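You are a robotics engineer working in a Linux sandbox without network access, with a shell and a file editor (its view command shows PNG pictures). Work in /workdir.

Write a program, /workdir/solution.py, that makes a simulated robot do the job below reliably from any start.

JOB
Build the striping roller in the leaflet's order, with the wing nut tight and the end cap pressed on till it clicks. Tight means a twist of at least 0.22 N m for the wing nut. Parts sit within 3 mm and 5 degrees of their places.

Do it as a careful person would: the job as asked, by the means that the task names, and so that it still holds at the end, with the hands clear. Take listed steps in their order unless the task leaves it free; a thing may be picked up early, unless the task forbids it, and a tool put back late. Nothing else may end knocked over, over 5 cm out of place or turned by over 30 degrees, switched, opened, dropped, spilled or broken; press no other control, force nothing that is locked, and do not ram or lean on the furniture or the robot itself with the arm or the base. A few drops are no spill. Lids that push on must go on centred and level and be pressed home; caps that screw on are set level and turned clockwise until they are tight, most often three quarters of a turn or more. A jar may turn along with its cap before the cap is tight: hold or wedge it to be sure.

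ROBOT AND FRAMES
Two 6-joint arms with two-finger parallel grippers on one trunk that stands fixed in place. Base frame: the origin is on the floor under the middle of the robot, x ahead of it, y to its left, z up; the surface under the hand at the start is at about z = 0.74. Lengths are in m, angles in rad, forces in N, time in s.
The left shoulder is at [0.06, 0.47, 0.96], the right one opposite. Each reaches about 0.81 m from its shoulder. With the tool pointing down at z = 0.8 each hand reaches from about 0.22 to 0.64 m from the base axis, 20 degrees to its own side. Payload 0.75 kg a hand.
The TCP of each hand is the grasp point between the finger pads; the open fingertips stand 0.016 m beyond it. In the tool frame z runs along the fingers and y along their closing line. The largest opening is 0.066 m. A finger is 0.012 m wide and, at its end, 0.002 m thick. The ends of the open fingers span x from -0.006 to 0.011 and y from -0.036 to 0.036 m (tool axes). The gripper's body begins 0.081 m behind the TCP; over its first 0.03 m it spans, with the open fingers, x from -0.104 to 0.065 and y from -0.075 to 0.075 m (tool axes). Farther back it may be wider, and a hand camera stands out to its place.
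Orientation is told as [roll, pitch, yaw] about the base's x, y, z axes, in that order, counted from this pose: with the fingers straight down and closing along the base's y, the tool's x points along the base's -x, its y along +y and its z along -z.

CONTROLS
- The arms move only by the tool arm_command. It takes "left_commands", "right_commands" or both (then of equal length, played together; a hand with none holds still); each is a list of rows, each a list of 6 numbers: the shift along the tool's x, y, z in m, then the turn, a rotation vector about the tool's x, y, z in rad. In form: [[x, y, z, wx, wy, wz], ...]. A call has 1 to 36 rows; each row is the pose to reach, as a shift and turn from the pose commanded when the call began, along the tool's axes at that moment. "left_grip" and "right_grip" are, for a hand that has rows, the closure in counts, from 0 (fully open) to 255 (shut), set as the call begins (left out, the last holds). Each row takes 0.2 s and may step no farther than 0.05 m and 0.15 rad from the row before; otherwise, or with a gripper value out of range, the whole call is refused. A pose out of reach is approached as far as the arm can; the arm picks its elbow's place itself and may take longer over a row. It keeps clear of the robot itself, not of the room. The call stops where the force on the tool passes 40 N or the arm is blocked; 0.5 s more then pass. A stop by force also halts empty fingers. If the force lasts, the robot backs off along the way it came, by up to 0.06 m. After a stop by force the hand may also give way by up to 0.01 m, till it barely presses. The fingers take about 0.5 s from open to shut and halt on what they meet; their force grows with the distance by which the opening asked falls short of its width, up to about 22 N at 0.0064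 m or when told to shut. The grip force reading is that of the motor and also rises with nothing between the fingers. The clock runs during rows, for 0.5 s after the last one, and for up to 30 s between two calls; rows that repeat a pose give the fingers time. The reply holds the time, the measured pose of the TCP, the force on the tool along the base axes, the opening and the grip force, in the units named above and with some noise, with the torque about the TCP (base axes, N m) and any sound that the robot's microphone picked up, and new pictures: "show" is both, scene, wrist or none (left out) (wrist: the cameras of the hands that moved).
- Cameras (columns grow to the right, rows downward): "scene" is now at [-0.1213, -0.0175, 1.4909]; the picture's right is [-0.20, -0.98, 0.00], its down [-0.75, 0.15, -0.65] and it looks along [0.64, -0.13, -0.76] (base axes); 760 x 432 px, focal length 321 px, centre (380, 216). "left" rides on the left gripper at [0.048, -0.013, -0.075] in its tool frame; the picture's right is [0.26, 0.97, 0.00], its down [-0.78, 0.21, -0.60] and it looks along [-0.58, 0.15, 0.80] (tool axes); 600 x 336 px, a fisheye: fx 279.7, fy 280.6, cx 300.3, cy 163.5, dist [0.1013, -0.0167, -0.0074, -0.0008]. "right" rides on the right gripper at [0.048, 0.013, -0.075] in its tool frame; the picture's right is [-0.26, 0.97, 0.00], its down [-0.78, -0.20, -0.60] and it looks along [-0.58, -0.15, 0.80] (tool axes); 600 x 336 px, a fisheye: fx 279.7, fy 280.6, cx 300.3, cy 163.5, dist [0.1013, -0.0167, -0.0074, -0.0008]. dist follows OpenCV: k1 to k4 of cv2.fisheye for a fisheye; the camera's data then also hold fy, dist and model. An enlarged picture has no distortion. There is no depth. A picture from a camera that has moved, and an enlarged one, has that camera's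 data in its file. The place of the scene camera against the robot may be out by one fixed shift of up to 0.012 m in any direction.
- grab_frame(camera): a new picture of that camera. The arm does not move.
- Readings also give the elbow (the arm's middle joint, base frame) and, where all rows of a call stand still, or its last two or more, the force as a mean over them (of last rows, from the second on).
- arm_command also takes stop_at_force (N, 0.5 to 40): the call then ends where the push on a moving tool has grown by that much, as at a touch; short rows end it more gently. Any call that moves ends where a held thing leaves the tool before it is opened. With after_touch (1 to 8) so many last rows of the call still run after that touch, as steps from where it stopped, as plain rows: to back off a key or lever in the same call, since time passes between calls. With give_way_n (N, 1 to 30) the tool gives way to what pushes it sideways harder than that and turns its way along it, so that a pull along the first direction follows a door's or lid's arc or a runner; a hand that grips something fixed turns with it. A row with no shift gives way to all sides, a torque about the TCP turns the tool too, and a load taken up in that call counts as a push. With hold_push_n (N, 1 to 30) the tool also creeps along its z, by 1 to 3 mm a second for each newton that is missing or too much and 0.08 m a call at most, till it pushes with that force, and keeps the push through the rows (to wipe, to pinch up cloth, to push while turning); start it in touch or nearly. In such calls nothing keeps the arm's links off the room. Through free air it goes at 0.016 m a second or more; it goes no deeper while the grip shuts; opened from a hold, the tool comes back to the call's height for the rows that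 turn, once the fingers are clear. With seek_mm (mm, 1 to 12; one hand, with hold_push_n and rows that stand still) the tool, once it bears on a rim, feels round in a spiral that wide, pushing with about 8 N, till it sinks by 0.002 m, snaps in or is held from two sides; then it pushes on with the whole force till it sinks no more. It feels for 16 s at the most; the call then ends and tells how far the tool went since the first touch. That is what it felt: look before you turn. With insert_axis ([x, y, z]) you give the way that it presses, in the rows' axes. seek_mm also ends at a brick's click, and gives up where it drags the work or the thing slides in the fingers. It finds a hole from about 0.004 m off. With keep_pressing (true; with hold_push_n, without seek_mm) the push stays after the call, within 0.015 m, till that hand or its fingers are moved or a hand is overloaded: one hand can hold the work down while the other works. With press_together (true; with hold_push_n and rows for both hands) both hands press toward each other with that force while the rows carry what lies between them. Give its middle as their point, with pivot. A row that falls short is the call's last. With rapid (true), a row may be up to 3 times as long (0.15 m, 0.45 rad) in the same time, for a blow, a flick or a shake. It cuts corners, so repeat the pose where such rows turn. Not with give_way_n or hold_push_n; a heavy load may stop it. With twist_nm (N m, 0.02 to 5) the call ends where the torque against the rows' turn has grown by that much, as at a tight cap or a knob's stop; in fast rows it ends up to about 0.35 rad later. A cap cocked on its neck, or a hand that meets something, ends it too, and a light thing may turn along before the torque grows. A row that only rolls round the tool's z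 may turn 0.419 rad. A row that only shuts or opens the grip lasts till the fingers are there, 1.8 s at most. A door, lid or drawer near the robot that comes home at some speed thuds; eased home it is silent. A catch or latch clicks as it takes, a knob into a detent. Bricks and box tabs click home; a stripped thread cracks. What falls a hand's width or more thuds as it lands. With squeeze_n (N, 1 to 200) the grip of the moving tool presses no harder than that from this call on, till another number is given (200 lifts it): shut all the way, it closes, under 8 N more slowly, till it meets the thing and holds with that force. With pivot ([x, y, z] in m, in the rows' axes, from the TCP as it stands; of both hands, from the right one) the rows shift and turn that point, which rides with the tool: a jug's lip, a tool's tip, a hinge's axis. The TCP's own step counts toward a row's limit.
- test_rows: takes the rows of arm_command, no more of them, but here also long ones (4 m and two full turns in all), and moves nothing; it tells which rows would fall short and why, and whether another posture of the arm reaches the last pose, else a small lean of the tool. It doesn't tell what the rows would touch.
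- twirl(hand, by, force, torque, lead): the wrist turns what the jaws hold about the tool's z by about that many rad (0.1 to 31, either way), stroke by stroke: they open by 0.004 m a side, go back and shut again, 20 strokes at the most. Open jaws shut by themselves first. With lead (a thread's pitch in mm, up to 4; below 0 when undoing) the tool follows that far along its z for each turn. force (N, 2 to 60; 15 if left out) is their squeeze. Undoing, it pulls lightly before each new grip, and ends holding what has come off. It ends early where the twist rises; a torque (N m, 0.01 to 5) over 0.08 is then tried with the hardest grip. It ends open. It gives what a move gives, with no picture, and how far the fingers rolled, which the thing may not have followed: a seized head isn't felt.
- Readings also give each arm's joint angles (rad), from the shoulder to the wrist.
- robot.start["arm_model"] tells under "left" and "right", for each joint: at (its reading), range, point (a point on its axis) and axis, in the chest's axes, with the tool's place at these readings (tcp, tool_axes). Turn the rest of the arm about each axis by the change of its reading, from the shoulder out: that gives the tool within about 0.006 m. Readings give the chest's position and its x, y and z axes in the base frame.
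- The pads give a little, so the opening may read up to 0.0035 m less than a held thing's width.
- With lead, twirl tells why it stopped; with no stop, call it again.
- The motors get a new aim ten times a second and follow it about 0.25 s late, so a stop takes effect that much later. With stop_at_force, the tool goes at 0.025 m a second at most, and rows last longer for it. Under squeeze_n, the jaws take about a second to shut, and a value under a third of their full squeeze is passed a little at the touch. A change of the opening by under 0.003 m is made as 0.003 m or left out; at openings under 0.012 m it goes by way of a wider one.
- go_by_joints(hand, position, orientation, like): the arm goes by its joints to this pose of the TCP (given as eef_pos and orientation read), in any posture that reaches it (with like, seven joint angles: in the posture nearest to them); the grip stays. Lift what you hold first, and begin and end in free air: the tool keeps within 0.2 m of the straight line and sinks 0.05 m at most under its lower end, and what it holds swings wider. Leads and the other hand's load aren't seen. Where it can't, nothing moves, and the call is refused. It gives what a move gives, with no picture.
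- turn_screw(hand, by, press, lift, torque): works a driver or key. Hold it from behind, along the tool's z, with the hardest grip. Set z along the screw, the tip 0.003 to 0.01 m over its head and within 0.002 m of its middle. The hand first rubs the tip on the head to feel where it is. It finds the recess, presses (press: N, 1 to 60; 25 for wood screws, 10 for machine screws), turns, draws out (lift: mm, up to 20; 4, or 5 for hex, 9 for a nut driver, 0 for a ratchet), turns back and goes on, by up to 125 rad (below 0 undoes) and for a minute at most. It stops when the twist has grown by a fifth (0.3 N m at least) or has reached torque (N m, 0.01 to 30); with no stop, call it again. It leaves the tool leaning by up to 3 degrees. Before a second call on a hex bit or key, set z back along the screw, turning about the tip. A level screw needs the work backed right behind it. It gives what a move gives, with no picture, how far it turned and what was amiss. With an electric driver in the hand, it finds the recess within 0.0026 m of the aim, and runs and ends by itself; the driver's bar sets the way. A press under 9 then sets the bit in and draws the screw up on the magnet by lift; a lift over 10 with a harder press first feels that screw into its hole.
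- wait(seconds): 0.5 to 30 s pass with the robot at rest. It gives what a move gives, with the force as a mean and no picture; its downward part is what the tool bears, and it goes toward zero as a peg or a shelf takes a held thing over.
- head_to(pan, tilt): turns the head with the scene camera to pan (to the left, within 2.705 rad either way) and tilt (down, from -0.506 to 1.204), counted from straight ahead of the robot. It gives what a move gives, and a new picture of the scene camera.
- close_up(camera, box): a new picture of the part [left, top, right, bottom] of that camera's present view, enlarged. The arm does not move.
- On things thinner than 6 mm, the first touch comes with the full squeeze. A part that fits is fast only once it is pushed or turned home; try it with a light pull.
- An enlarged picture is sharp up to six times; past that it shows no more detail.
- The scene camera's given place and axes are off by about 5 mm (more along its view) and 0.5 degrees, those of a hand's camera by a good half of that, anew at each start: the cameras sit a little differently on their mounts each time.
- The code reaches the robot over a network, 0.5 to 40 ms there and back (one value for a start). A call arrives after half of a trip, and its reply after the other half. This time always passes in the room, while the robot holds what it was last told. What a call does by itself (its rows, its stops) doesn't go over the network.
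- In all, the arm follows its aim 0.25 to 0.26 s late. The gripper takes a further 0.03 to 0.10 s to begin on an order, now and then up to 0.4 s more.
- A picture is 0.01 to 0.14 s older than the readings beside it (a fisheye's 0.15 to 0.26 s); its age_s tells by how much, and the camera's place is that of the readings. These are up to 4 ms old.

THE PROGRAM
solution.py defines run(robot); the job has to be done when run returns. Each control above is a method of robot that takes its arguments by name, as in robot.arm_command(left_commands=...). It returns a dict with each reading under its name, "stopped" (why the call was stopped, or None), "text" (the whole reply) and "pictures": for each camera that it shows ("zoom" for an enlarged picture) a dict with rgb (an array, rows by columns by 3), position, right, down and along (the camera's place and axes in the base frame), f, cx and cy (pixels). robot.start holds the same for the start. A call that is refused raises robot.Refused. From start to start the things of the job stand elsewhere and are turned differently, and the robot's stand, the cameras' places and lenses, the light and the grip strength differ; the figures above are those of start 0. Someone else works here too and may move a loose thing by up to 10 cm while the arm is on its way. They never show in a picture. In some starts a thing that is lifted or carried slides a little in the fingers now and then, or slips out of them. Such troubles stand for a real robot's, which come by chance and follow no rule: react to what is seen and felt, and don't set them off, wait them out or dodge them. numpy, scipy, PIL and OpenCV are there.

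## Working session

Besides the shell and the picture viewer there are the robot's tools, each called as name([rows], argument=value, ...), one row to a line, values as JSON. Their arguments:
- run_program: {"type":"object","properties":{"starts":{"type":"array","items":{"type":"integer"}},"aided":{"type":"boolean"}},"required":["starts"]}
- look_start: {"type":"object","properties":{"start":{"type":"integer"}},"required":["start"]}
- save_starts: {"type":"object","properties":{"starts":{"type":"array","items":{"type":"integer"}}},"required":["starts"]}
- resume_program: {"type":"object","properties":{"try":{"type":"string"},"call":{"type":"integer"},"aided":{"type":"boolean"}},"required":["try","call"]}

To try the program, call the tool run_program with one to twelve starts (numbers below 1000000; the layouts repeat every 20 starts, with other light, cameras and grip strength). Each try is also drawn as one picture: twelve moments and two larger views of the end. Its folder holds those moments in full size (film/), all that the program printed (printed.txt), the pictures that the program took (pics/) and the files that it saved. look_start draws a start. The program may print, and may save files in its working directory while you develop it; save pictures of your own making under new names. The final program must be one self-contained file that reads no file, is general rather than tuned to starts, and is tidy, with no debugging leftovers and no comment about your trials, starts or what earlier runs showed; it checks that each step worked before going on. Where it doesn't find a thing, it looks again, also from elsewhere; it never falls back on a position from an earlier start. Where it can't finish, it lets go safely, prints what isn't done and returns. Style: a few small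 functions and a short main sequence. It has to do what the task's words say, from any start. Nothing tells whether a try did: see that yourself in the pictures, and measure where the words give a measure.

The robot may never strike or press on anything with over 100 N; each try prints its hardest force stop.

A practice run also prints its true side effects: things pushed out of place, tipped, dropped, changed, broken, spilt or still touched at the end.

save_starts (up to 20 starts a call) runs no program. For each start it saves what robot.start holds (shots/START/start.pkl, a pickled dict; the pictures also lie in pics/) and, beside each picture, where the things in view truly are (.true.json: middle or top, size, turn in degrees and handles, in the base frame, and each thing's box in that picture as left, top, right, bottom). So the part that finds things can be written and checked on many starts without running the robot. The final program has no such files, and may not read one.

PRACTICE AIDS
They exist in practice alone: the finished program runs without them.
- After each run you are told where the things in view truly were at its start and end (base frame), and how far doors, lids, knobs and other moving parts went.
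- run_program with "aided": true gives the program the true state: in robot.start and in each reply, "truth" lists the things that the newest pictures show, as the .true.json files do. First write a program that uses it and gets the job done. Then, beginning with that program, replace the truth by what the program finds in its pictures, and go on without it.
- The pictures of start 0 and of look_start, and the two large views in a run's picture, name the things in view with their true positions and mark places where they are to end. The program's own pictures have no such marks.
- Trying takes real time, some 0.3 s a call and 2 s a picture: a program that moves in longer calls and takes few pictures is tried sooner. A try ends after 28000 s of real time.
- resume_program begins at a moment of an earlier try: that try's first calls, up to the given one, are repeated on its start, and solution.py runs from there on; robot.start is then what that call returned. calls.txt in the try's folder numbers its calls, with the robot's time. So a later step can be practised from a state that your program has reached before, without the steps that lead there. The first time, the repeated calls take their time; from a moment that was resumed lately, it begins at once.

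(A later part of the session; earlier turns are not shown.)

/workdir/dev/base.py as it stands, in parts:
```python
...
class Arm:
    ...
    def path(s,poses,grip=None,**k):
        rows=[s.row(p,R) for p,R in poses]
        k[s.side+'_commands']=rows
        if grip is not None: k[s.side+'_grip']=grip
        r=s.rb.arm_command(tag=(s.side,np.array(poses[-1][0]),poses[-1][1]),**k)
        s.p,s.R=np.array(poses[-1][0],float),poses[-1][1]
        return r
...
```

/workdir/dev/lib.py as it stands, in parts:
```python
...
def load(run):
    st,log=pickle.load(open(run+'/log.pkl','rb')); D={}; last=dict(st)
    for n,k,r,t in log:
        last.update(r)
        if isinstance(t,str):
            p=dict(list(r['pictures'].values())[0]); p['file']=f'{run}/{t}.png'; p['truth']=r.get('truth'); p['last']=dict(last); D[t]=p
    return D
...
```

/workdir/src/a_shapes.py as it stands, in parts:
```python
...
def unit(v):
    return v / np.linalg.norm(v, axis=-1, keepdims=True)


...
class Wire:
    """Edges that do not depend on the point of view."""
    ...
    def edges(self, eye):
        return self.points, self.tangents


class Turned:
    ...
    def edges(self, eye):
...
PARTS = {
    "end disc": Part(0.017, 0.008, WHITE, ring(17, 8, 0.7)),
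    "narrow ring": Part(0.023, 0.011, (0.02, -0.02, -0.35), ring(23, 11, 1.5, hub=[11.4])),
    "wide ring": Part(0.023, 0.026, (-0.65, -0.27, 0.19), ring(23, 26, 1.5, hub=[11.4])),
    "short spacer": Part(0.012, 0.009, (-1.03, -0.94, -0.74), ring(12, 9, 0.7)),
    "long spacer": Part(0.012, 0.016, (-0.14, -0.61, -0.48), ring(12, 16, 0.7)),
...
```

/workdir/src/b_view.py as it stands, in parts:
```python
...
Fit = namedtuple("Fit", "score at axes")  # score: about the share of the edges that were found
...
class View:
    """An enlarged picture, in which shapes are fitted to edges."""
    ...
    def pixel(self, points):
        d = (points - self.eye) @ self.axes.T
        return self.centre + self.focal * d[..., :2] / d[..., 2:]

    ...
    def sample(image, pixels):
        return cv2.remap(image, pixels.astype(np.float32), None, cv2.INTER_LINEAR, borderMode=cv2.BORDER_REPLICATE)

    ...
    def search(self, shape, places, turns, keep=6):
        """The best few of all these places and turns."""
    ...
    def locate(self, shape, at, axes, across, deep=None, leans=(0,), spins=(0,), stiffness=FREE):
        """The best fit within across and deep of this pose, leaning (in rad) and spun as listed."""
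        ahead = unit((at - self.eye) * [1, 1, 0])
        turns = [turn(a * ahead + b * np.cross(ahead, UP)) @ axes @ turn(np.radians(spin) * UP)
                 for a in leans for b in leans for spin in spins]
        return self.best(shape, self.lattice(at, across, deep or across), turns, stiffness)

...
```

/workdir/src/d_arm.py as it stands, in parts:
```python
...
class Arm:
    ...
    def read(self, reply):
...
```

```bash
cd /workdir; cat dev/fits.py; ls runs/034_start3/pics | head -20; ls runs/034_start3/pics | wc -l; head -50 runs/034_start3/calls.txt | cut -c1-150 | tail -15; cat runs/034_start3/pics/$(ls runs/034_start3/pics | grep json | tail -1)
```

```text
exec(open('/workdir/dev/lib.py').read())
import json,functools
@functools.lru_cache(None)
def index(run):
    st,log=pickle.load(open(run+'/log.pkl','rb')); files=[f for f in sorted(glob.glob(run+'/pics/*.png'),key=lambda f:int(os.path.basename(f).split('_')[0])) if '/000_' not in f]
    calls=[(i+1,p) for i,(n,k,r,t) in enumerate(log) for p in r['pictures'].values()]
    if len(files)!=len(calls): print('pics',len(files),len(calls))
    return {n:dict(p,file=f) for (n,p),f in zip(calls,files)}
def pic(run,n): return view(dict(index(run)[n]))
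if __name__=='__main__':
    run=sys.argv[1]; F=pickle.load(open(run+'/fits.pkl','rb')); sel=eval('np.r_[%s]'%sys.argv[2]); size=int(sys.argv[3]) if len(sys.argv)>3 else 200; pad=float(sys.argv[4]) if len(sys.argv)>4 else 1.5
    print(len(F)); sheet([draw(pic(run,F[i][0]),SHAPES.get(F[i][1],FINGERS),*F[i][2][1:3],f'{i} #{F[i][0]} {F[i][1]} {F[i][2][0]:.2f}',size,pad) for i in sel if i<len(F)],1400//size)
000_left.json
000_left.png
000_right.json
000_right.png
000_scene.json
000_scene.png
003_scene.json
003_scene.png
004_zoom.json
004_zoom.png
008_zoom.json
008_zoom.png
011_zoom.json
011_zoom.png
014_zoom.json
014_zoom.png
019_zoom.json
019_zoom.png
023_zoom.json
023_zoom.png
92
36 55.7 s arm_command
37 56.8 s arm_command
38 58.5 s arm_command
39 60.2 s arm_command
40 60.2 s close_up
41 62.4 s arm_command
42 64.7 s arm_command
43 65.7 s arm_command
44 65.7 s close_up
45 69.1 s arm_command
46 69.1 s close_up
47 70.7 s arm_command
48 70.7 s close_up
49 70.8 s close_up
50 72.4 s arm_command
{"position": [0.4268, 0.1142, 0.9765], "right": [0.5185, 0.8361, -0.1792], "down": [0.2323, 0.064, 0.9705], "along": [0.823, -0.5448, -0.161], "f": 1623.9, "cx": 471.4, "cy": 457.2, "age_s": 0.207}
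```

```bash
cd /workdir; cat > dev/fv.py <<'EOF'
"""python3 dev/fv.py RUN 'sel' [size] [pad] : sheet of fits -> /tmp/sheet.png"""
import sys, pickle, glob, json, os, numpy as np, cv2
def load_lib():
    g = {}
    exec(''.join(open(f).read() for f in sorted(glob.glob('/workdir/src/*.py'))), g); return g
def picture(run, n):
    f = glob.glob(f'{run}/pics/{n:03d}_zoom.png')[0]
    p = json.load(open(f[:-4] + '.json')); p['rgb'] = cv2.imread(f)[..., ::-1].copy(); return p
def pix(p, pts):
    d = (pts - p['position']) @ np.array([p['right'], p['down'], p['along']]).T
    return np.array([p['cx'], p['cy']]) + p['f'] * d[:, :2] / d[:, 2:]
def tile(p, pts, label, size, pad, dots=True):
    u = pix(p, pts); c = (u.max(0) + u.min(0)) / 2; h = np.ptp(u, axis=0).max() / 2 * pad; s = size / 2 / h
    im = cv2.warpAffine(p['rgb'], np.array([[s, 0, size / 2 - s * c[0]], [0, s, size / 2 - s * c[1]]]), (size, size), flags=cv2.INTER_AREA if s < 1 else cv2.INTER_LINEAR)
    if dots:
        for q in (u - c) * s + size / 2: cv2.circle(im, (int(q[0] * 4), int(q[1] * 4)), 3, (255, 0, 255), -1, cv2.LINE_AA, 2)
    cv2.putText(im, label, (3, 12), 0, 0.42, (0, 0, 0), 3); cv2.putText(im, label, (3, 12), 0, 0.42, (255, 255, 0), 1); return im
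def sheet(tiles, cols, out='/tmp/sheet.png'):
    tiles = tiles + [0 * tiles[0]] * (-len(tiles) % cols)
    cv2.imwrite(out, np.vstack([np.hstack(tiles[i:i + cols]) for i in range(0, len(tiles), cols)])[..., ::-1])
if __name__ == '__main__':
    run = sys.argv[1]; F = pickle.load(open(run + '/fits.pkl', 'rb')); sel = eval('np.r_[%s]' % sys.argv[2])
    size = int(sys.argv[3]) if len(sys.argv) > 3 else 230; pad = float(sys.argv[4]) if len(sys.argv) > 4 else 1.8
    T = [tile(picture(run, F[i][0]), F[i][2][1] + F[i][1] @ F[i][2][2].T, f'{i} #{F[i][0]} {F[i][2][0]:.2f}', size, pad) for i in sel if i < len(F)]
    sheet(T, min(len(T), 1400 // size))
EOF
python3 dev/fv.py runs/034_start3 '16:64:4' 340 3.2
```

```text
Traceback (most recent call last):
  File "/workdir/dev/fv.py", line 24, in <module>
    T = [tile(picture(run, F[i][0]), F[i][2][1] + F[i][1] @ F[i][2][2].T, f'{i} #{F[i][0]} {F[i][2][0]:.2f}', size, pad) for i in sel if i < len(F)]
              ~~~~~~~^^^^^^^^^^^^^^
  File "/workdir/dev/fv.py", line 7, in picture
    f = glob.glob(f'{run}/pics/{n:03d}_zoom.png')[0]
        ~~~~~~~~~~~~~~~~~~~~~~~~~~~~~~~~~~~~~~~~~^^^
IndexError: list index out of range
```

View /tmp/sheet.png

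```text
The path /tmp/sheet.png does not exist. Please provide a valid path.
```

```bash
cd /workdir; python3 - <<'EOF'
s=open('dev/fv.py').read()
s=s.replace('''def picture(run, n):
    f = glob.glob(f'{run}/pics/{n:03d}_zoom.png')[0]
    p = json.load(open(f[:-4] + '.json')); p['rgb']''','''import functools
@functools.lru_cache(None)
def logs(run): return pickle.load(open(run + '/log.pkl', 'rb'))
@functools.lru_cache(None)
def index(run):
    st, log = logs(run)
    files = [f for f in sorted(glob.glob(run + '/pics/*.png'), key=lambda f: int(os.path.basename(f).split('_')[0])) if '/000_' not in f]
    calls = [(i + 1, p) for i, (n, k, r, t) in enumerate(log) for p in r['pictures'].values()]
    if len(files) != len(calls): print('pics', len(files), len(calls))
    return {n: dict(p, file=f) for (n, p), f in zip(calls, files)}
def picture(run, n):
    p = dict(index(run)[n]); f = p['file']; p['position'] = np.array(p['position']); p['rgb']''')
open('dev/fv.py','w').write(s)
EOF
python3 dev/fv.py runs/034_start3 '16:64:4' 340 3.2
```

```text
(no output)
```

View /tmp/sheet.png

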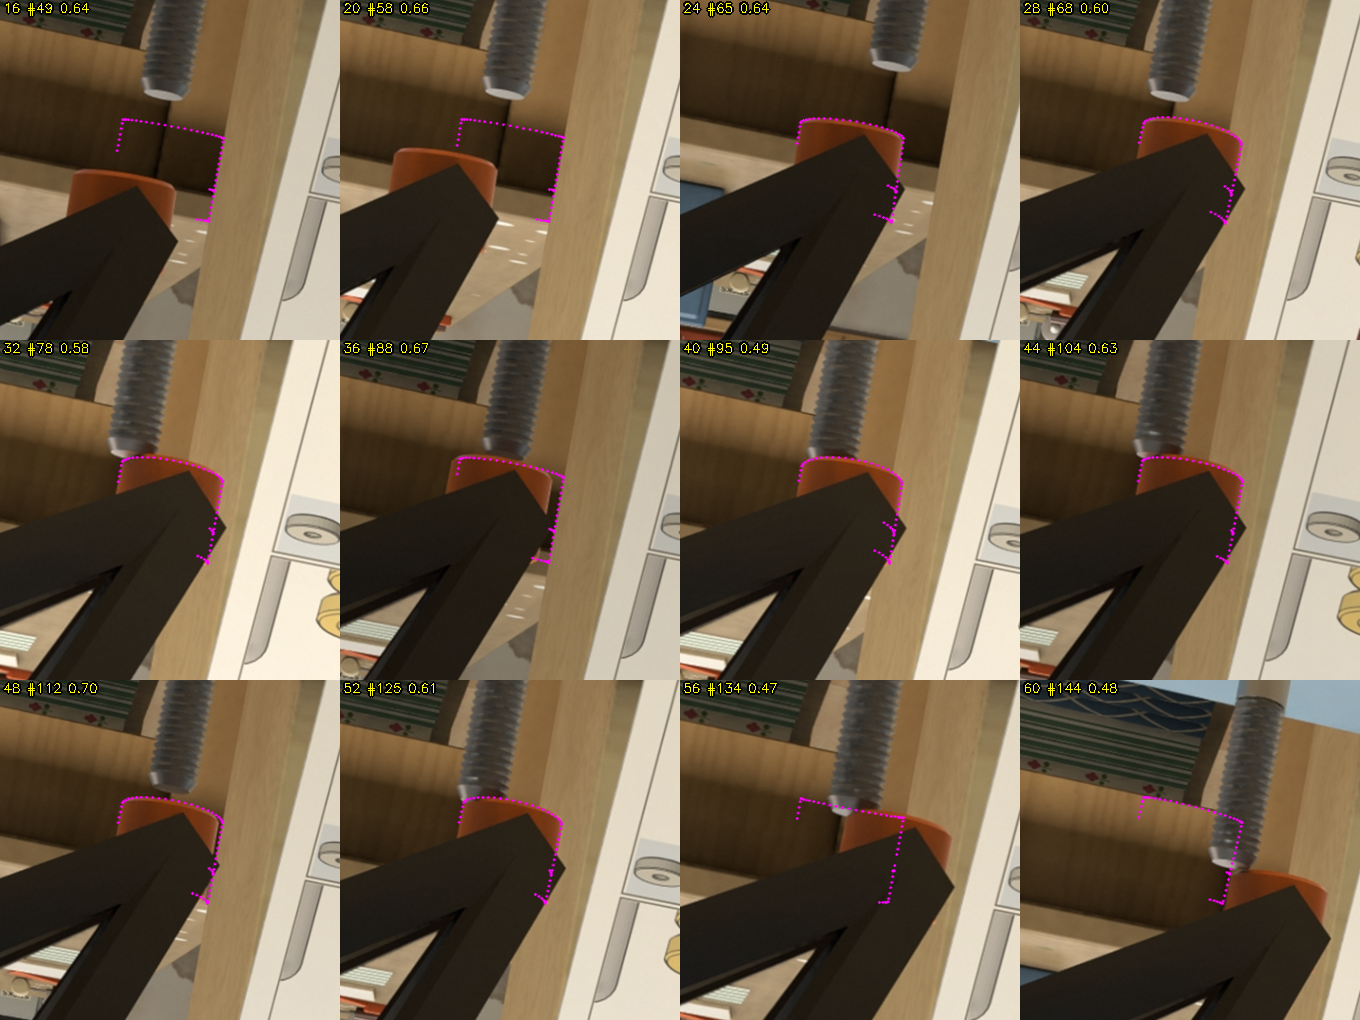

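```bash
cd /workdir; cat > /tmp/g1.py <<'EOF'
import sys,re,glob; sys.path.insert(0,'/workdir/dev')
from fv import *
for run in sorted(glob.glob('runs/031_*')+glob.glob('runs/032_*')+glob.glob('runs/033_*')+glob.glob('runs/034_*')):
    st,log=logs(run); out=[]
    for l in open(run+'/log.txt'):
        if 'POINT' in l: out.append('\n    '+l.split('#')[0][6:]+':')
        m=re.search(r'#(\d+) .* gauge f.* gap (\S+) .*\(\[(.*?)\]',l)
        if m:
            n=int(m[1]); r=[x[2] for x in log[:n] if 'right_eef_pos' in x[2]][-1]; z=r['right_eef_pos'][2]*1000; tz=float(m[3].split(',')[2])*1000
            out.append('%5.1f|%.1f|%.0f'%(float(m[2]),z-float(m[2]),z-tz))
    print(run,' '.join(out))
EOF
python3 /tmp/g1.py
```

```text
runs/031_start1 
    end disc :  12.3|948.3|17   5.5|948.1|17 -10.8|948.1|17 
    narrow ring :  12.1|948.2|16   2.6|948.6|16 -10.5|948.5|16 
    short spacer :  12.2|947.1|15   1.9|947.6|16  -6.9|947.0|16
runs/031_start4 
    end disc :  12.9|939.6|8   3.3|939.8|9  -9.7|939.6|9 
    narrow ring :  13.1|937.4|4   3.0|937.0|5  -8.0|937.5|4 
    short spacer :  12.8|939.2|7  -1.8|939.0|7   0.0|939.0|8   1.6|939.2|8  -6.8|939.4|8
runs/031_start7 
runs/032_start1 
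    wing nut :  13.1|948.1|12   0.5|947.9|11  -9.5|948.5|12 
    tighten :
runs/032_start2 
    wing nut :
runs/032_start7 
    wing nut :  14.9|945.2|9   8.1|945.1|9   3.8|945.0|9 -10.1|944.9|9 
    tighten :
runs/033_start1 
    end cap :  11.0|948.8|14   7.9|948.6|14  -7.4|948.9|14
runs/033_start2 
    end cap :  13.5|938.9|5   9.3|938.5|4   6.1|939.5|5  -7.3|940.0|5   0.5|939.6|5   3.5|938.6|5   0.3|935.3|9  -6.0|940.4|5
runs/033_start5 
    end cap :  13.5|944.4|10   8.0|944.2|9  -8.5|945.8|10   4.8|944.6|10  -6.9|944.8|10   3.7|944.6|9  -7.4|944.7|9
runs/033_start7 
    end cap :  15.0|944.0|9   8.2|944.1|9   1.3|943.9|9  -7.3|944.2|10
runs/034_start1 
    end cap :
runs/034_start2 
    end cap :  11.8|942.5|8   9.3|941.9|7   0.9|941.5|7   0.5|941.8|7   4.4|941.6|8   0.6|941.3|7  -7.1|942.1|8
runs/034_start3 
    end cap :   5.5|949.3|5   4.7|947.1|5  11.7|939.5|5   5.9|938.6|4   1.0|938.8|5   1.7|939.9|5   1.2|938.7|5   0.7|939.0|5   3.6|939.3|5   0.6|939.3|5  -0.5|940.2|5  -7.4|948.0|5
runs/034_start5 
    end cap :  12.7|943.2|9   0.6|943.8|9  -0.2|943.2|12   3.2|943.6|9   1.1|942.8|9  -7.0|943.4|8
runs/034_start7 
    end cap :   8.6|944.8|10   2.9|944.6|10  -7.1|944.8|10
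runs/034_start8 
    end cap :  15.6|947.5|13   8.5|947.2|13   1.3|946.6|13   0.7|947.2|13  -7.9|947.7|13
```

```bash
cd /workdir; cat > /tmp/bg.py <<'EOF'
import sys,re,glob,time,copy; sys.path.insert(0,'/workdir/dev')
from fv import *
globals().update(load_lib())
def without(self, backdrop):
    grid = np.dstack(np.meshgrid(*map(np.arange, self.sharp.shape[1::-1])))
    far = self.eye + np.dstack([(grid - self.centre) / self.focal, np.ones(grid.shape[:2])]) @ self.axes
    change = self.smooth - backdrop.sample(backdrop.smooth, backdrop.pixel(far))
    change = np.linalg.norm(change - np.median(change[::8, ::8], axis=(0, 1)), axis=2)
    new = np.clip(change / 0.12 - 0.7, 0, 1)[..., None].astype(np.float32)
    out = copy.copy(self)
    out.smooth = new * self.smooth + (1 - new) * cv2.GaussianBlur(self.smooth, (0, 0), 30)
    return out
T=[]
run=sys.argv[1]; F=pickle.load(open(run+'/fits.pkl','rb')); name=None
for l in open(run+'/log.txt'):
    if 'POINT' in l: name=l.split('#')[0][6:].strip(); back=None
    m=re.search(r'#(\d+) .* watch',l)
    if m: back=View(picture(run,int(m[1])))
    m=re.search(r'#(\d+) .* gauge f(\d+) \[(.*?)\]',l)
    if m:
        i=int(m[2])+len(m[3].split(','))-2; p=picture(run,F[i][0]); v=View(p); t=time.time(); w=without(v,back); t=time.time()-t
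        _,at,axes=F[i][2]; P,Tn=PARTS[name].shape.edges((v.eye-at)@axes)
        keep=np.linalg.norm(P[:,None]-F[i][1],axis=2).min(1)<0.0006
        f=w.locate(Wire(P[keep],Tn[keep]),at,axes,0.012,0.003,(-0.04,0,0.04))
        q=dict(p,rgb=np.uint8(np.clip(np.exp(w.smooth)-30,0,255)))
        T.append(tile(q,f.at+P[keep]@f.axes.T,'%d %.2f->%.2f d%.1f'%(i,F[i][2][0],f.score,1000*np.linalg.norm(np.cross(f.at-at,unit(at-v.eye)))),340,3.2 if name=='end cap' else 1.8))
print(t); sheet(T[:12],4)
EOF
python3 /tmp/bg.py runs/034_start3
```

```text
0.07521414756774902
```

View /tmp/sheet.png

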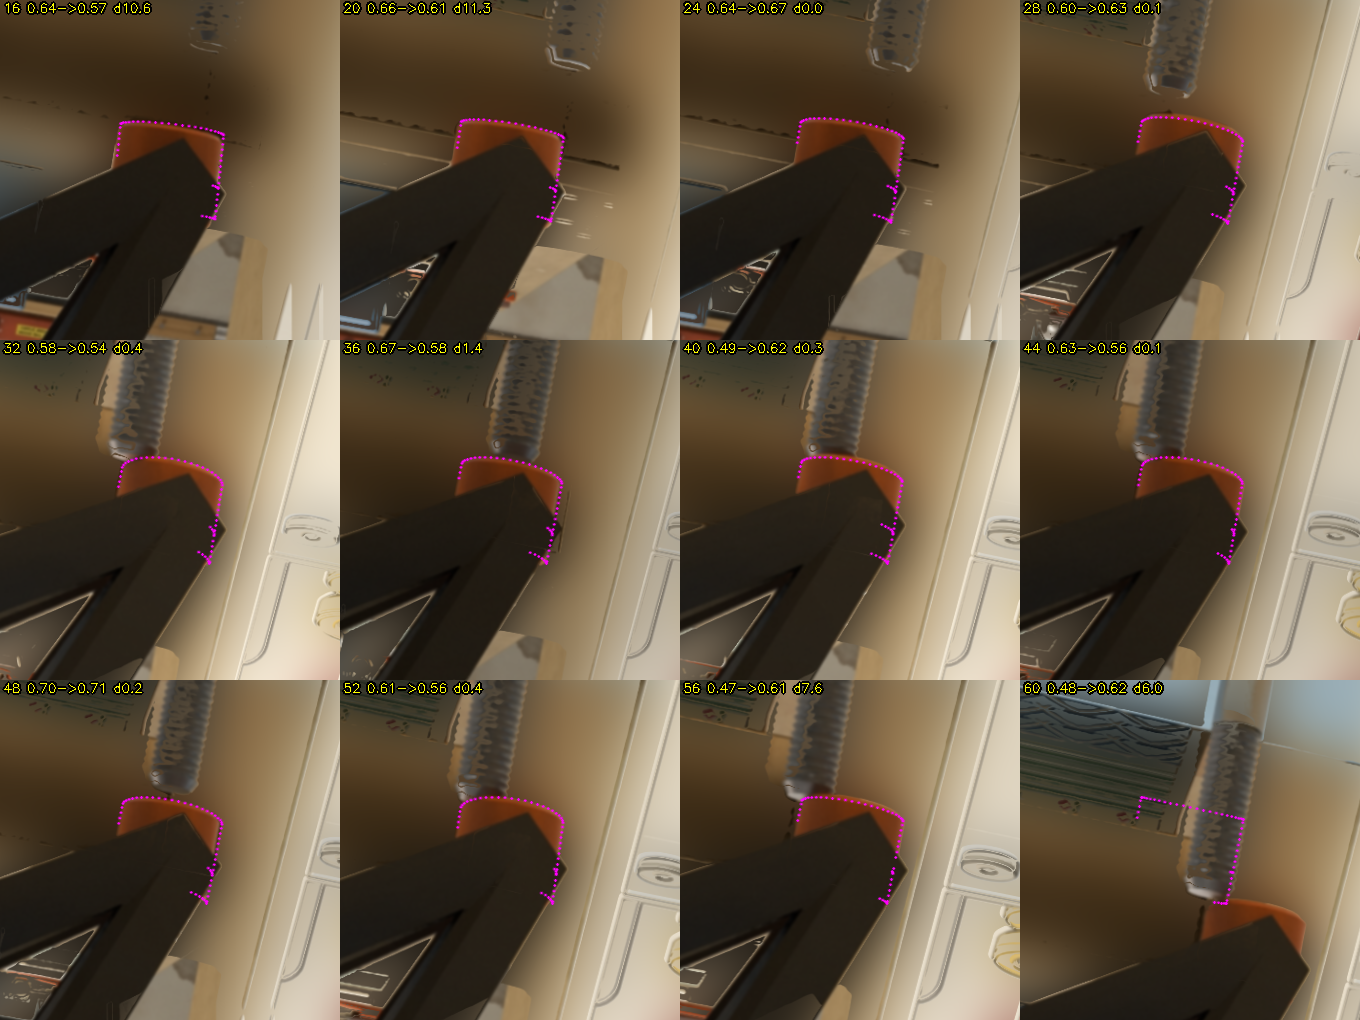

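```bash
cd /workdir; cat > /tmp/g2.py <<'EOF'
import sys,re,glob; sys.path.insert(0,'/workdir/dev')
from fv import *
np.set_printoptions(precision=4,suppress=True,linewidth=200)
for run in ['runs/034_start3','runs/034_start2','runs/034_start8']:
    print(run)
    for l in open(run+'/log.txt'):
        m=re.search(r'#(\d+) .* (watch|gauge) f',l)
        if m:
            p=index(run)[int(m[1])]; r=logs(run)[1][int(m[1])-1][2]; print(m[2],p['position'],p['along'],p['f'],p.get('age_s'),r.get('left_eef_pos'),r.get('left_orientation'))
EOF
python3 /tmp/g2.py | cut -c1-200 | head -24
```

```text
runs/034_start3
watch [0.4265 0.1164 0.979 ] [ 0.8249 -0.5432 -0.1567] 1616.1 0.208 None None
gauge [0.4266 0.1162 0.979 ] [ 0.8249 -0.5433 -0.1563] 1623.9 0.203 None None
gauge [0.4269 0.1154 0.9791] [ 0.8247 -0.5437 -0.1556] 1623.9 0.209 None None
gauge [0.427  0.1151 0.9789] [ 0.8245 -0.544  -0.1558] 1623.9 0.181 None None
gauge [0.427  0.1151 0.9788] [ 0.8244 -0.544  -0.1559] 1623.9 0.206 None None
gauge [0.4271 0.1148 0.9785] [ 0.8238 -0.5446 -0.157 ] 1623.9 0.179 None None
gauge [0.427  0.1146 0.978 ] [ 0.8235 -0.5448 -0.158 ] 1623.9 0.201 None None
gauge [0.4271 0.1144 0.9776] [ 0.8235 -0.5448 -0.1584] 1623.9 0.207 None None
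gauge [0.427  0.1144 0.9773] [ 0.8234 -0.5449 -0.1589] 1623.9 0.208 None None
gauge [0.427  0.1143 0.9771] [ 0.8233 -0.5449 -0.1594] 1623.9 0.207 None None
gauge [0.4269 0.1143 0.9769] [ 0.8232 -0.5448 -0.1602] 1623.9 0.206 None None
gauge [0.4269 0.1142 0.9767] [ 0.8231 -0.5448 -0.1605] 1623.9 0.198 None None
gauge [0.4268 0.1142 0.9766] [ 0.8231 -0.5448 -0.1608] 1623.9 0.195 None None
runs/034_start2
watch [0.4228 0.1128 0.9826] [ 0.817  -0.5539 -0.1605] 1623.9 0.203 None None
gauge [0.4229 0.1127 0.9827] [ 0.817  -0.5539 -0.1603] 1631.8 0.21 None None
gauge [0.423  0.1125 0.9827] [ 0.817  -0.554  -0.1602] 1631.8 0.204 None None
gauge [0.4234 0.1119 0.9826] [ 0.8169 -0.5539 -0.1606] 1631.8 0.211 None None
gauge [0.4235 0.1116 0.9821] [ 0.8167 -0.554  -0.1616] 1631.8 0.192 None None
gauge [0.4234 0.1116 0.9822] [ 0.8166 -0.554  -0.1623] 1631.8 0.209 None None
gauge [0.4234 0.1115 0.9821] [ 0.8165 -0.554  -0.1626] 1631.8 0.203 None None
gauge [0.4234 0.1115 0.9817] [ 0.8163 -0.554  -0.1633] 1631.8 0.207 None None
watch [0.4236 0.1146 0.9833] [ 0.8174 -0.5523 -0.1636] 1620.0 0.214 None None
```

```bash
cd /workdir; python3 dev/fv.py runs/034_start3 '13,17:60:4' 340 2.6
```

```text
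(no output)
```

View /tmp/sheet.png

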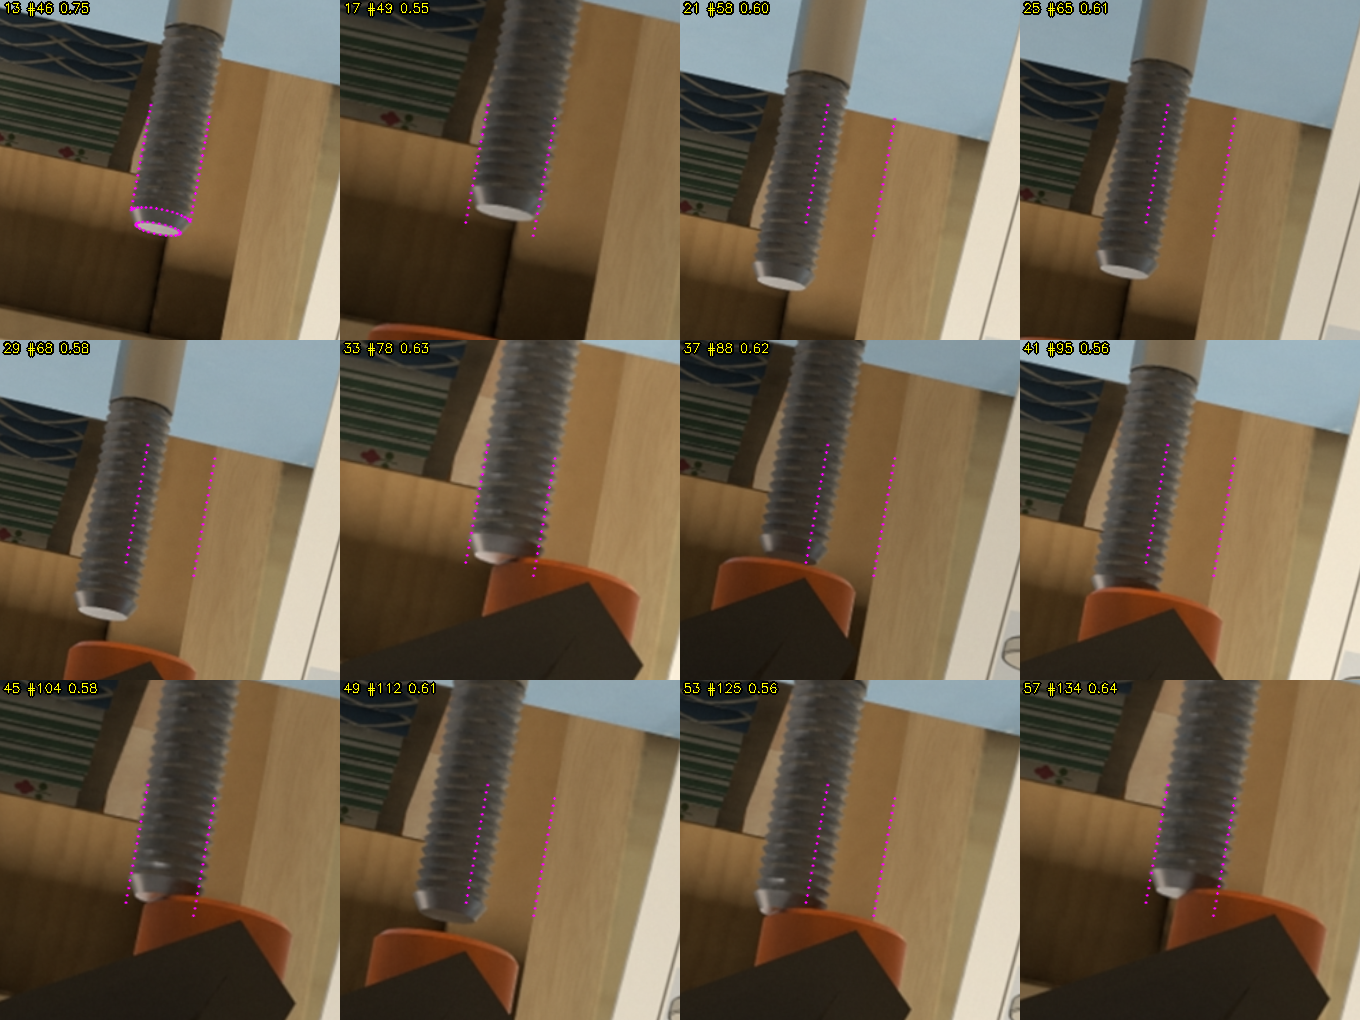

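```bash
cd /workdir; cat > /tmp/g3.py <<'EOF'
import sys,re,glob; sys.path.insert(0,'/workdir/dev')
from fv import *
globals().update(load_lib())
for run in sorted(glob.glob('runs/031_*')+glob.glob('runs/032_*')+glob.glob('runs/033_*')+glob.glob('runs/034_*')):
    F=pickle.load(open(run+'/fits.pkl','rb')); out=[]
    for l in open(run+'/log.txt'):
        if 'POINT' in l: out.append('\n    '+l.split('#')[0][6:]+':')
        m=re.search(r'#(\d+) .* watch f(\d+)',l)
        if m: w=F[int(m[2])][2]
        m=re.search(r'#(\d+) .* gauge f(\d+) \[(.*?)\].* gap (\S+)',l)
        if m:
            i=int(m[2])+len(m[3].split(','))-1; eye=np.array(index(run)[F[i][0]]['position']); f=F[i][2]
            side=unit(np.cross(f[2][:,2],w[1]-eye)); out.append('%4.1f(%.0f)'%(1000*(f[1]-w[1])@side,float(m[4])))
    print(run,' '.join(out))
EOF
python3 /tmp/g3.py
```

```text
runs/031_start1 
    end disc :  0.3(12)  0.0(6) -0.1(-11) 
    narrow ring :  0.2(12)  0.0(3) -0.1(-10) 
    short spacer :  0.6(12) -0.1(2) -0.1(-7)
runs/031_start4 
    end disc : -0.1(13)  0.5(3)  0.0(-10) 
    narrow ring : -0.2(13)  0.8(3)  0.9(-8) 
    short spacer :  0.2(13)  0.9(-2)  0.9(0)  0.5(2)  0.4(-7)
runs/031_start7 
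runs/032_start1 
    wing nut :  0.7(13)  0.4(0)  0.4(-10) 
    tighten :
runs/032_start2 
    wing nut :
runs/032_start7 
    wing nut : -0.2(15) -0.1(8)  0.0(4) -0.1(-10) 
    tighten :
runs/033_start1 
    end cap :  0.7(11)  0.7(8)  0.5(-7)
runs/033_start2 
    end cap : -0.9(14) -0.9(9) -1.0(6) -2.4(-7) -2.2(0) -1.2(4) -1.6(0) -2.3(-6)
runs/033_start5 
    end cap : -1.1(14) -0.8(8) -2.0(-8) -2.1(5) -2.6(-7) -1.0(4) -0.6(-7)
runs/033_start7 
    end cap :  0.6(15)  0.6(8)  0.4(1) -0.8(-7)
runs/034_start1 
    end cap :
runs/034_start2 
    end cap : -0.9(12) -0.9(9) -2.9(1) -1.8(0) -1.9(4)  2.3(1) -1.9(-7)
runs/034_start3 
    end cap : -0.3(6)  5.3(5)  5.3(12)  5.4(6)  1.1(1)  5.8(2)  5.8(1)  1.7(1)  6.2(4)  6.2(1)  1.7(-0)  6.0(-7)
runs/034_start5 
    end cap : -2.0(13) -1.8(1) -2.0(-0) -2.3(3)  1.6(1) -1.8(-7)
runs/034_start7 
    end cap :  1.5(9) -0.5(3) -0.7(-7)
runs/034_start8 
    end cap :  0.1(16)  0.1(8) -0.1(1) -0.1(1)  0.2(-8)
```

```bash
cd /workdir; cat > /tmp/v2.py <<'EOF'
import sys; sys.path.insert(0,'/workdir/dev')
from fv import *
T=[]
for run,sel in [('runs/034_start5',[13,17,21,33]),('runs/034_start2',[13,17,25,37]),('runs/034_start5',[15,19,23,31])]:
    F=pickle.load(open(run+'/fits.pkl','rb'))
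    T+=[tile(picture(run,F[i][0]),F[i][2][1]+F[i][1]@F[i][2][2].T,f'{run[-1]}: {i} {F[i][2][0]:.2f}',340,2.2) for i in sel]
sheet(T,4)
EOF
python3 /tmp/v2.py
```

```text
(no output)
```

View /tmp/sheet.png

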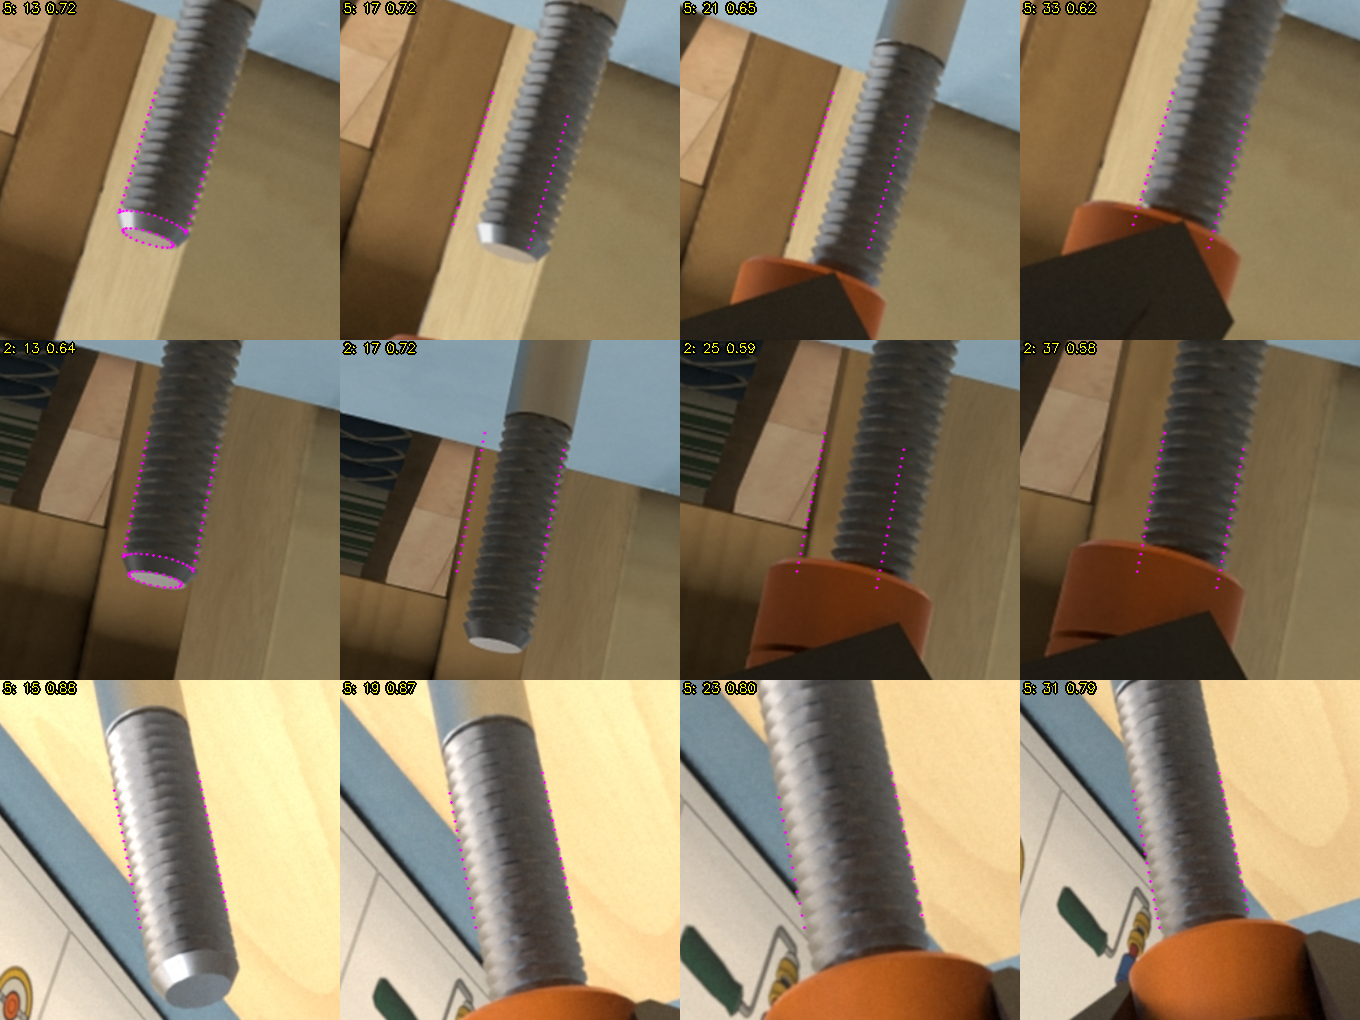

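```bash
cd /workdir; cat > /tmp/g4.py <<'EOF'
import sys,re,glob; sys.path.insert(0,'/workdir/dev')
from fv import *
globals().update(load_lib())
def follow(self, backdrop, axle, z0, z1, w=0.0042):
    side = unit(np.cross(axle.axes[:, 2], axle.at - self.eye))
    across, down = np.arange(-0.007, 0.00701, 0.0001), np.linspace(z0, z1, 40)
    strip = axle.at + across[:, None] * side - down[:, None, None] * axle.axes[:, 2]
    now, before = (v.sample(v.smooth, v.pixel(strip)).mean(axis=0) for v in (self, backdrop))
    k=int(round((0.007-w)/0.0001)); n=len(across)-2*k
    costs = np.array([np.var(now[i:i+n] - before[k:-k], axis=0).sum() for i in range(2*k+1)])
    return (costs.argmin()-k)*0.1, costs.min()/np.var(before[k:-k],axis=0).sum()
for run in sorted(glob.glob('runs/031_*')+glob.glob('runs/032_*')+glob.glob('runs/033_*')+glob.glob('runs/034_*')):
    F=pickle.load(open(run+'/fits.pkl','rb')); out=[]
    for l in open(run+'/log.txt'):
        if 'POINT' in l: out.append('\n    '+l.split('#')[0][6:]+':')
        m=re.search(r'#(\d+) .* watch f(\d+)',l)
        if m: w=Fit(*F[int(m[2])][2]); back=View(picture(run,int(m[1])))
        m=re.search(r'#(\d+) .* gauge f(\d+) \[(.*?)\].* gap (\S+)',l)
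        if m:
            i=int(m[2])+len(m[3].split(','))-1; v=View(picture(run,F[i][0])); f=F[i][2]
            side=unit(np.cross(f[2][:,2],w[1]-v.eye)); s,c=follow(v,back,w,0.009,0.016)
            out.append('%4.1f/%4.1f[%.2f](%.0f)'%(1000*(f[1]-w[1])@side,s,c,float(m[4])))
    print(run,' '.join(out))
EOF
python3 /tmp/g4.py
```

```text
runs/031_start1 
    end disc :  0.3/-0.1[0.12](12)  0.0/-0.3[0.07](6) -0.1/ 1.4[0.28](-11) 
    narrow ring :  0.2/ 0.0[0.02](12)  0.0/-0.1[0.02](3) -0.1/-2.4[1.28](-10) 
    short spacer :  0.6/-0.1[0.04](12) -0.1/-0.2[0.05](2) -0.1/-0.1[0.08](-7)
runs/031_start4 
    end disc : -0.1/-0.2[0.02](13)  0.5/ 0.2[0.02](3)  0.0/ 2.1[0.54](-10) 
    narrow ring : -0.2/ 0.0[0.01](13)  0.8/ 0.6[0.03](3)  0.9/-0.6[0.75](-8) 
    short spacer :  0.2/ 0.0[0.01](13)  0.9/ 0.6[0.02](-2)  0.9/ 0.6[0.02](0)  0.5/ 0.3[0.02](2)  0.4/ 0.3[0.03](-7)
runs/031_start7 
runs/032_start1 
    wing nut :  0.7/-0.1[0.02](13)  0.4/-0.3[0.09](0)  0.4/-0.2[0.16](-10) 
    tighten :
runs/032_start2 
    wing nut :
runs/032_start7 
    wing nut : -0.2/-0.1[0.01](15) -0.1/-0.1[0.01](8)  0.0/ 0.1[0.01](4) -0.1/-0.2[0.12](-10) 
    tighten :
runs/033_start1 
    end cap :  0.7/-0.1[0.03](11)  0.7/-0.1[0.03](8)  0.5/-0.1[0.07](-7)
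runs/033_start2 
    end cap : -0.9/ 0.0[0.01](14) -0.9/ 0.0[0.02](9) -1.0/ 0.0[0.02](6) -2.4/-0.1[0.06](-7) -2.2/-0.1[0.01](0) -1.2/-0.3[0.02](4) -1.6/ 1.9[0.03](0) -2.3/-2.1[0.02](-6)
runs/033_start5 
    end cap : -1.1/ 0.1[0.01](14) -0.8/ 0.1[0.01](8) -2.0/ 0.5[0.03](-8) -2.1/ 0.3[0.02](5) -2.6/-0.3[0.02](-7) -1.0/-0.7[0.02](4) -0.6/-0.7[0.03](-7)
runs/033_start7 
    end cap :  0.6/ 0.0[0.01](15)  0.6/ 0.0[0.01](8)  0.4/-0.2[0.01](1) -0.8/ 0.3[0.02](-7)
runs/034_start1 
    end cap :
runs/034_start2 
    end cap : -0.9/ 0.0[0.02](12) -0.9/ 0.0[0.02](9) -2.9/ 0.0[0.04](1) -1.8/ 1.3[0.03](0) -1.9/ 0.1[0.02](4)  2.3/ 2.2[0.03](1) -1.9/ 1.5[0.06](-7)
runs/034_start3 
    end cap : -0.3/-0.1[0.03](6)  5.3/-0.3[0.05](5)  5.3/-0.2[0.05](12)  5.4/ 0.0[0.02](6)  1.1/ 1.3[0.04](1)  5.8/ 0.0[0.06](2)  5.8/ 0.2[0.04](1)  1.7/ 1.9[0.04](1)  6.2/ 0.4[0.08](4)  6.2/ 0.6[0.03](1)  1.7/ 1.9[0.03](-0)  6.0/ 0.4[0.02](-7)
runs/034_start5 
    end cap : -2.0/-0.1[0.01](13) -1.8/ 0.3[0.01](1) -2.0/ 0.0[0.02](-0) -2.3/-0.5[0.01](3)  1.6/ 1.5[0.01](1) -1.8/ 0.5[0.02](-7)
runs/034_start7 
    end cap :  1.5/ 0.0[0.01](9) -0.5/ 0.2[0.01](3) -0.7/ 0.0[0.01](-7)
runs/034_start8 
    end cap :  0.1/-0.1[0.04](16)  0.1/-0.1[0.05](8) -0.1/-0.2[0.05](1) -0.1/-0.3[0.05](1)  0.2/ 0.1[0.06](-8)
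```

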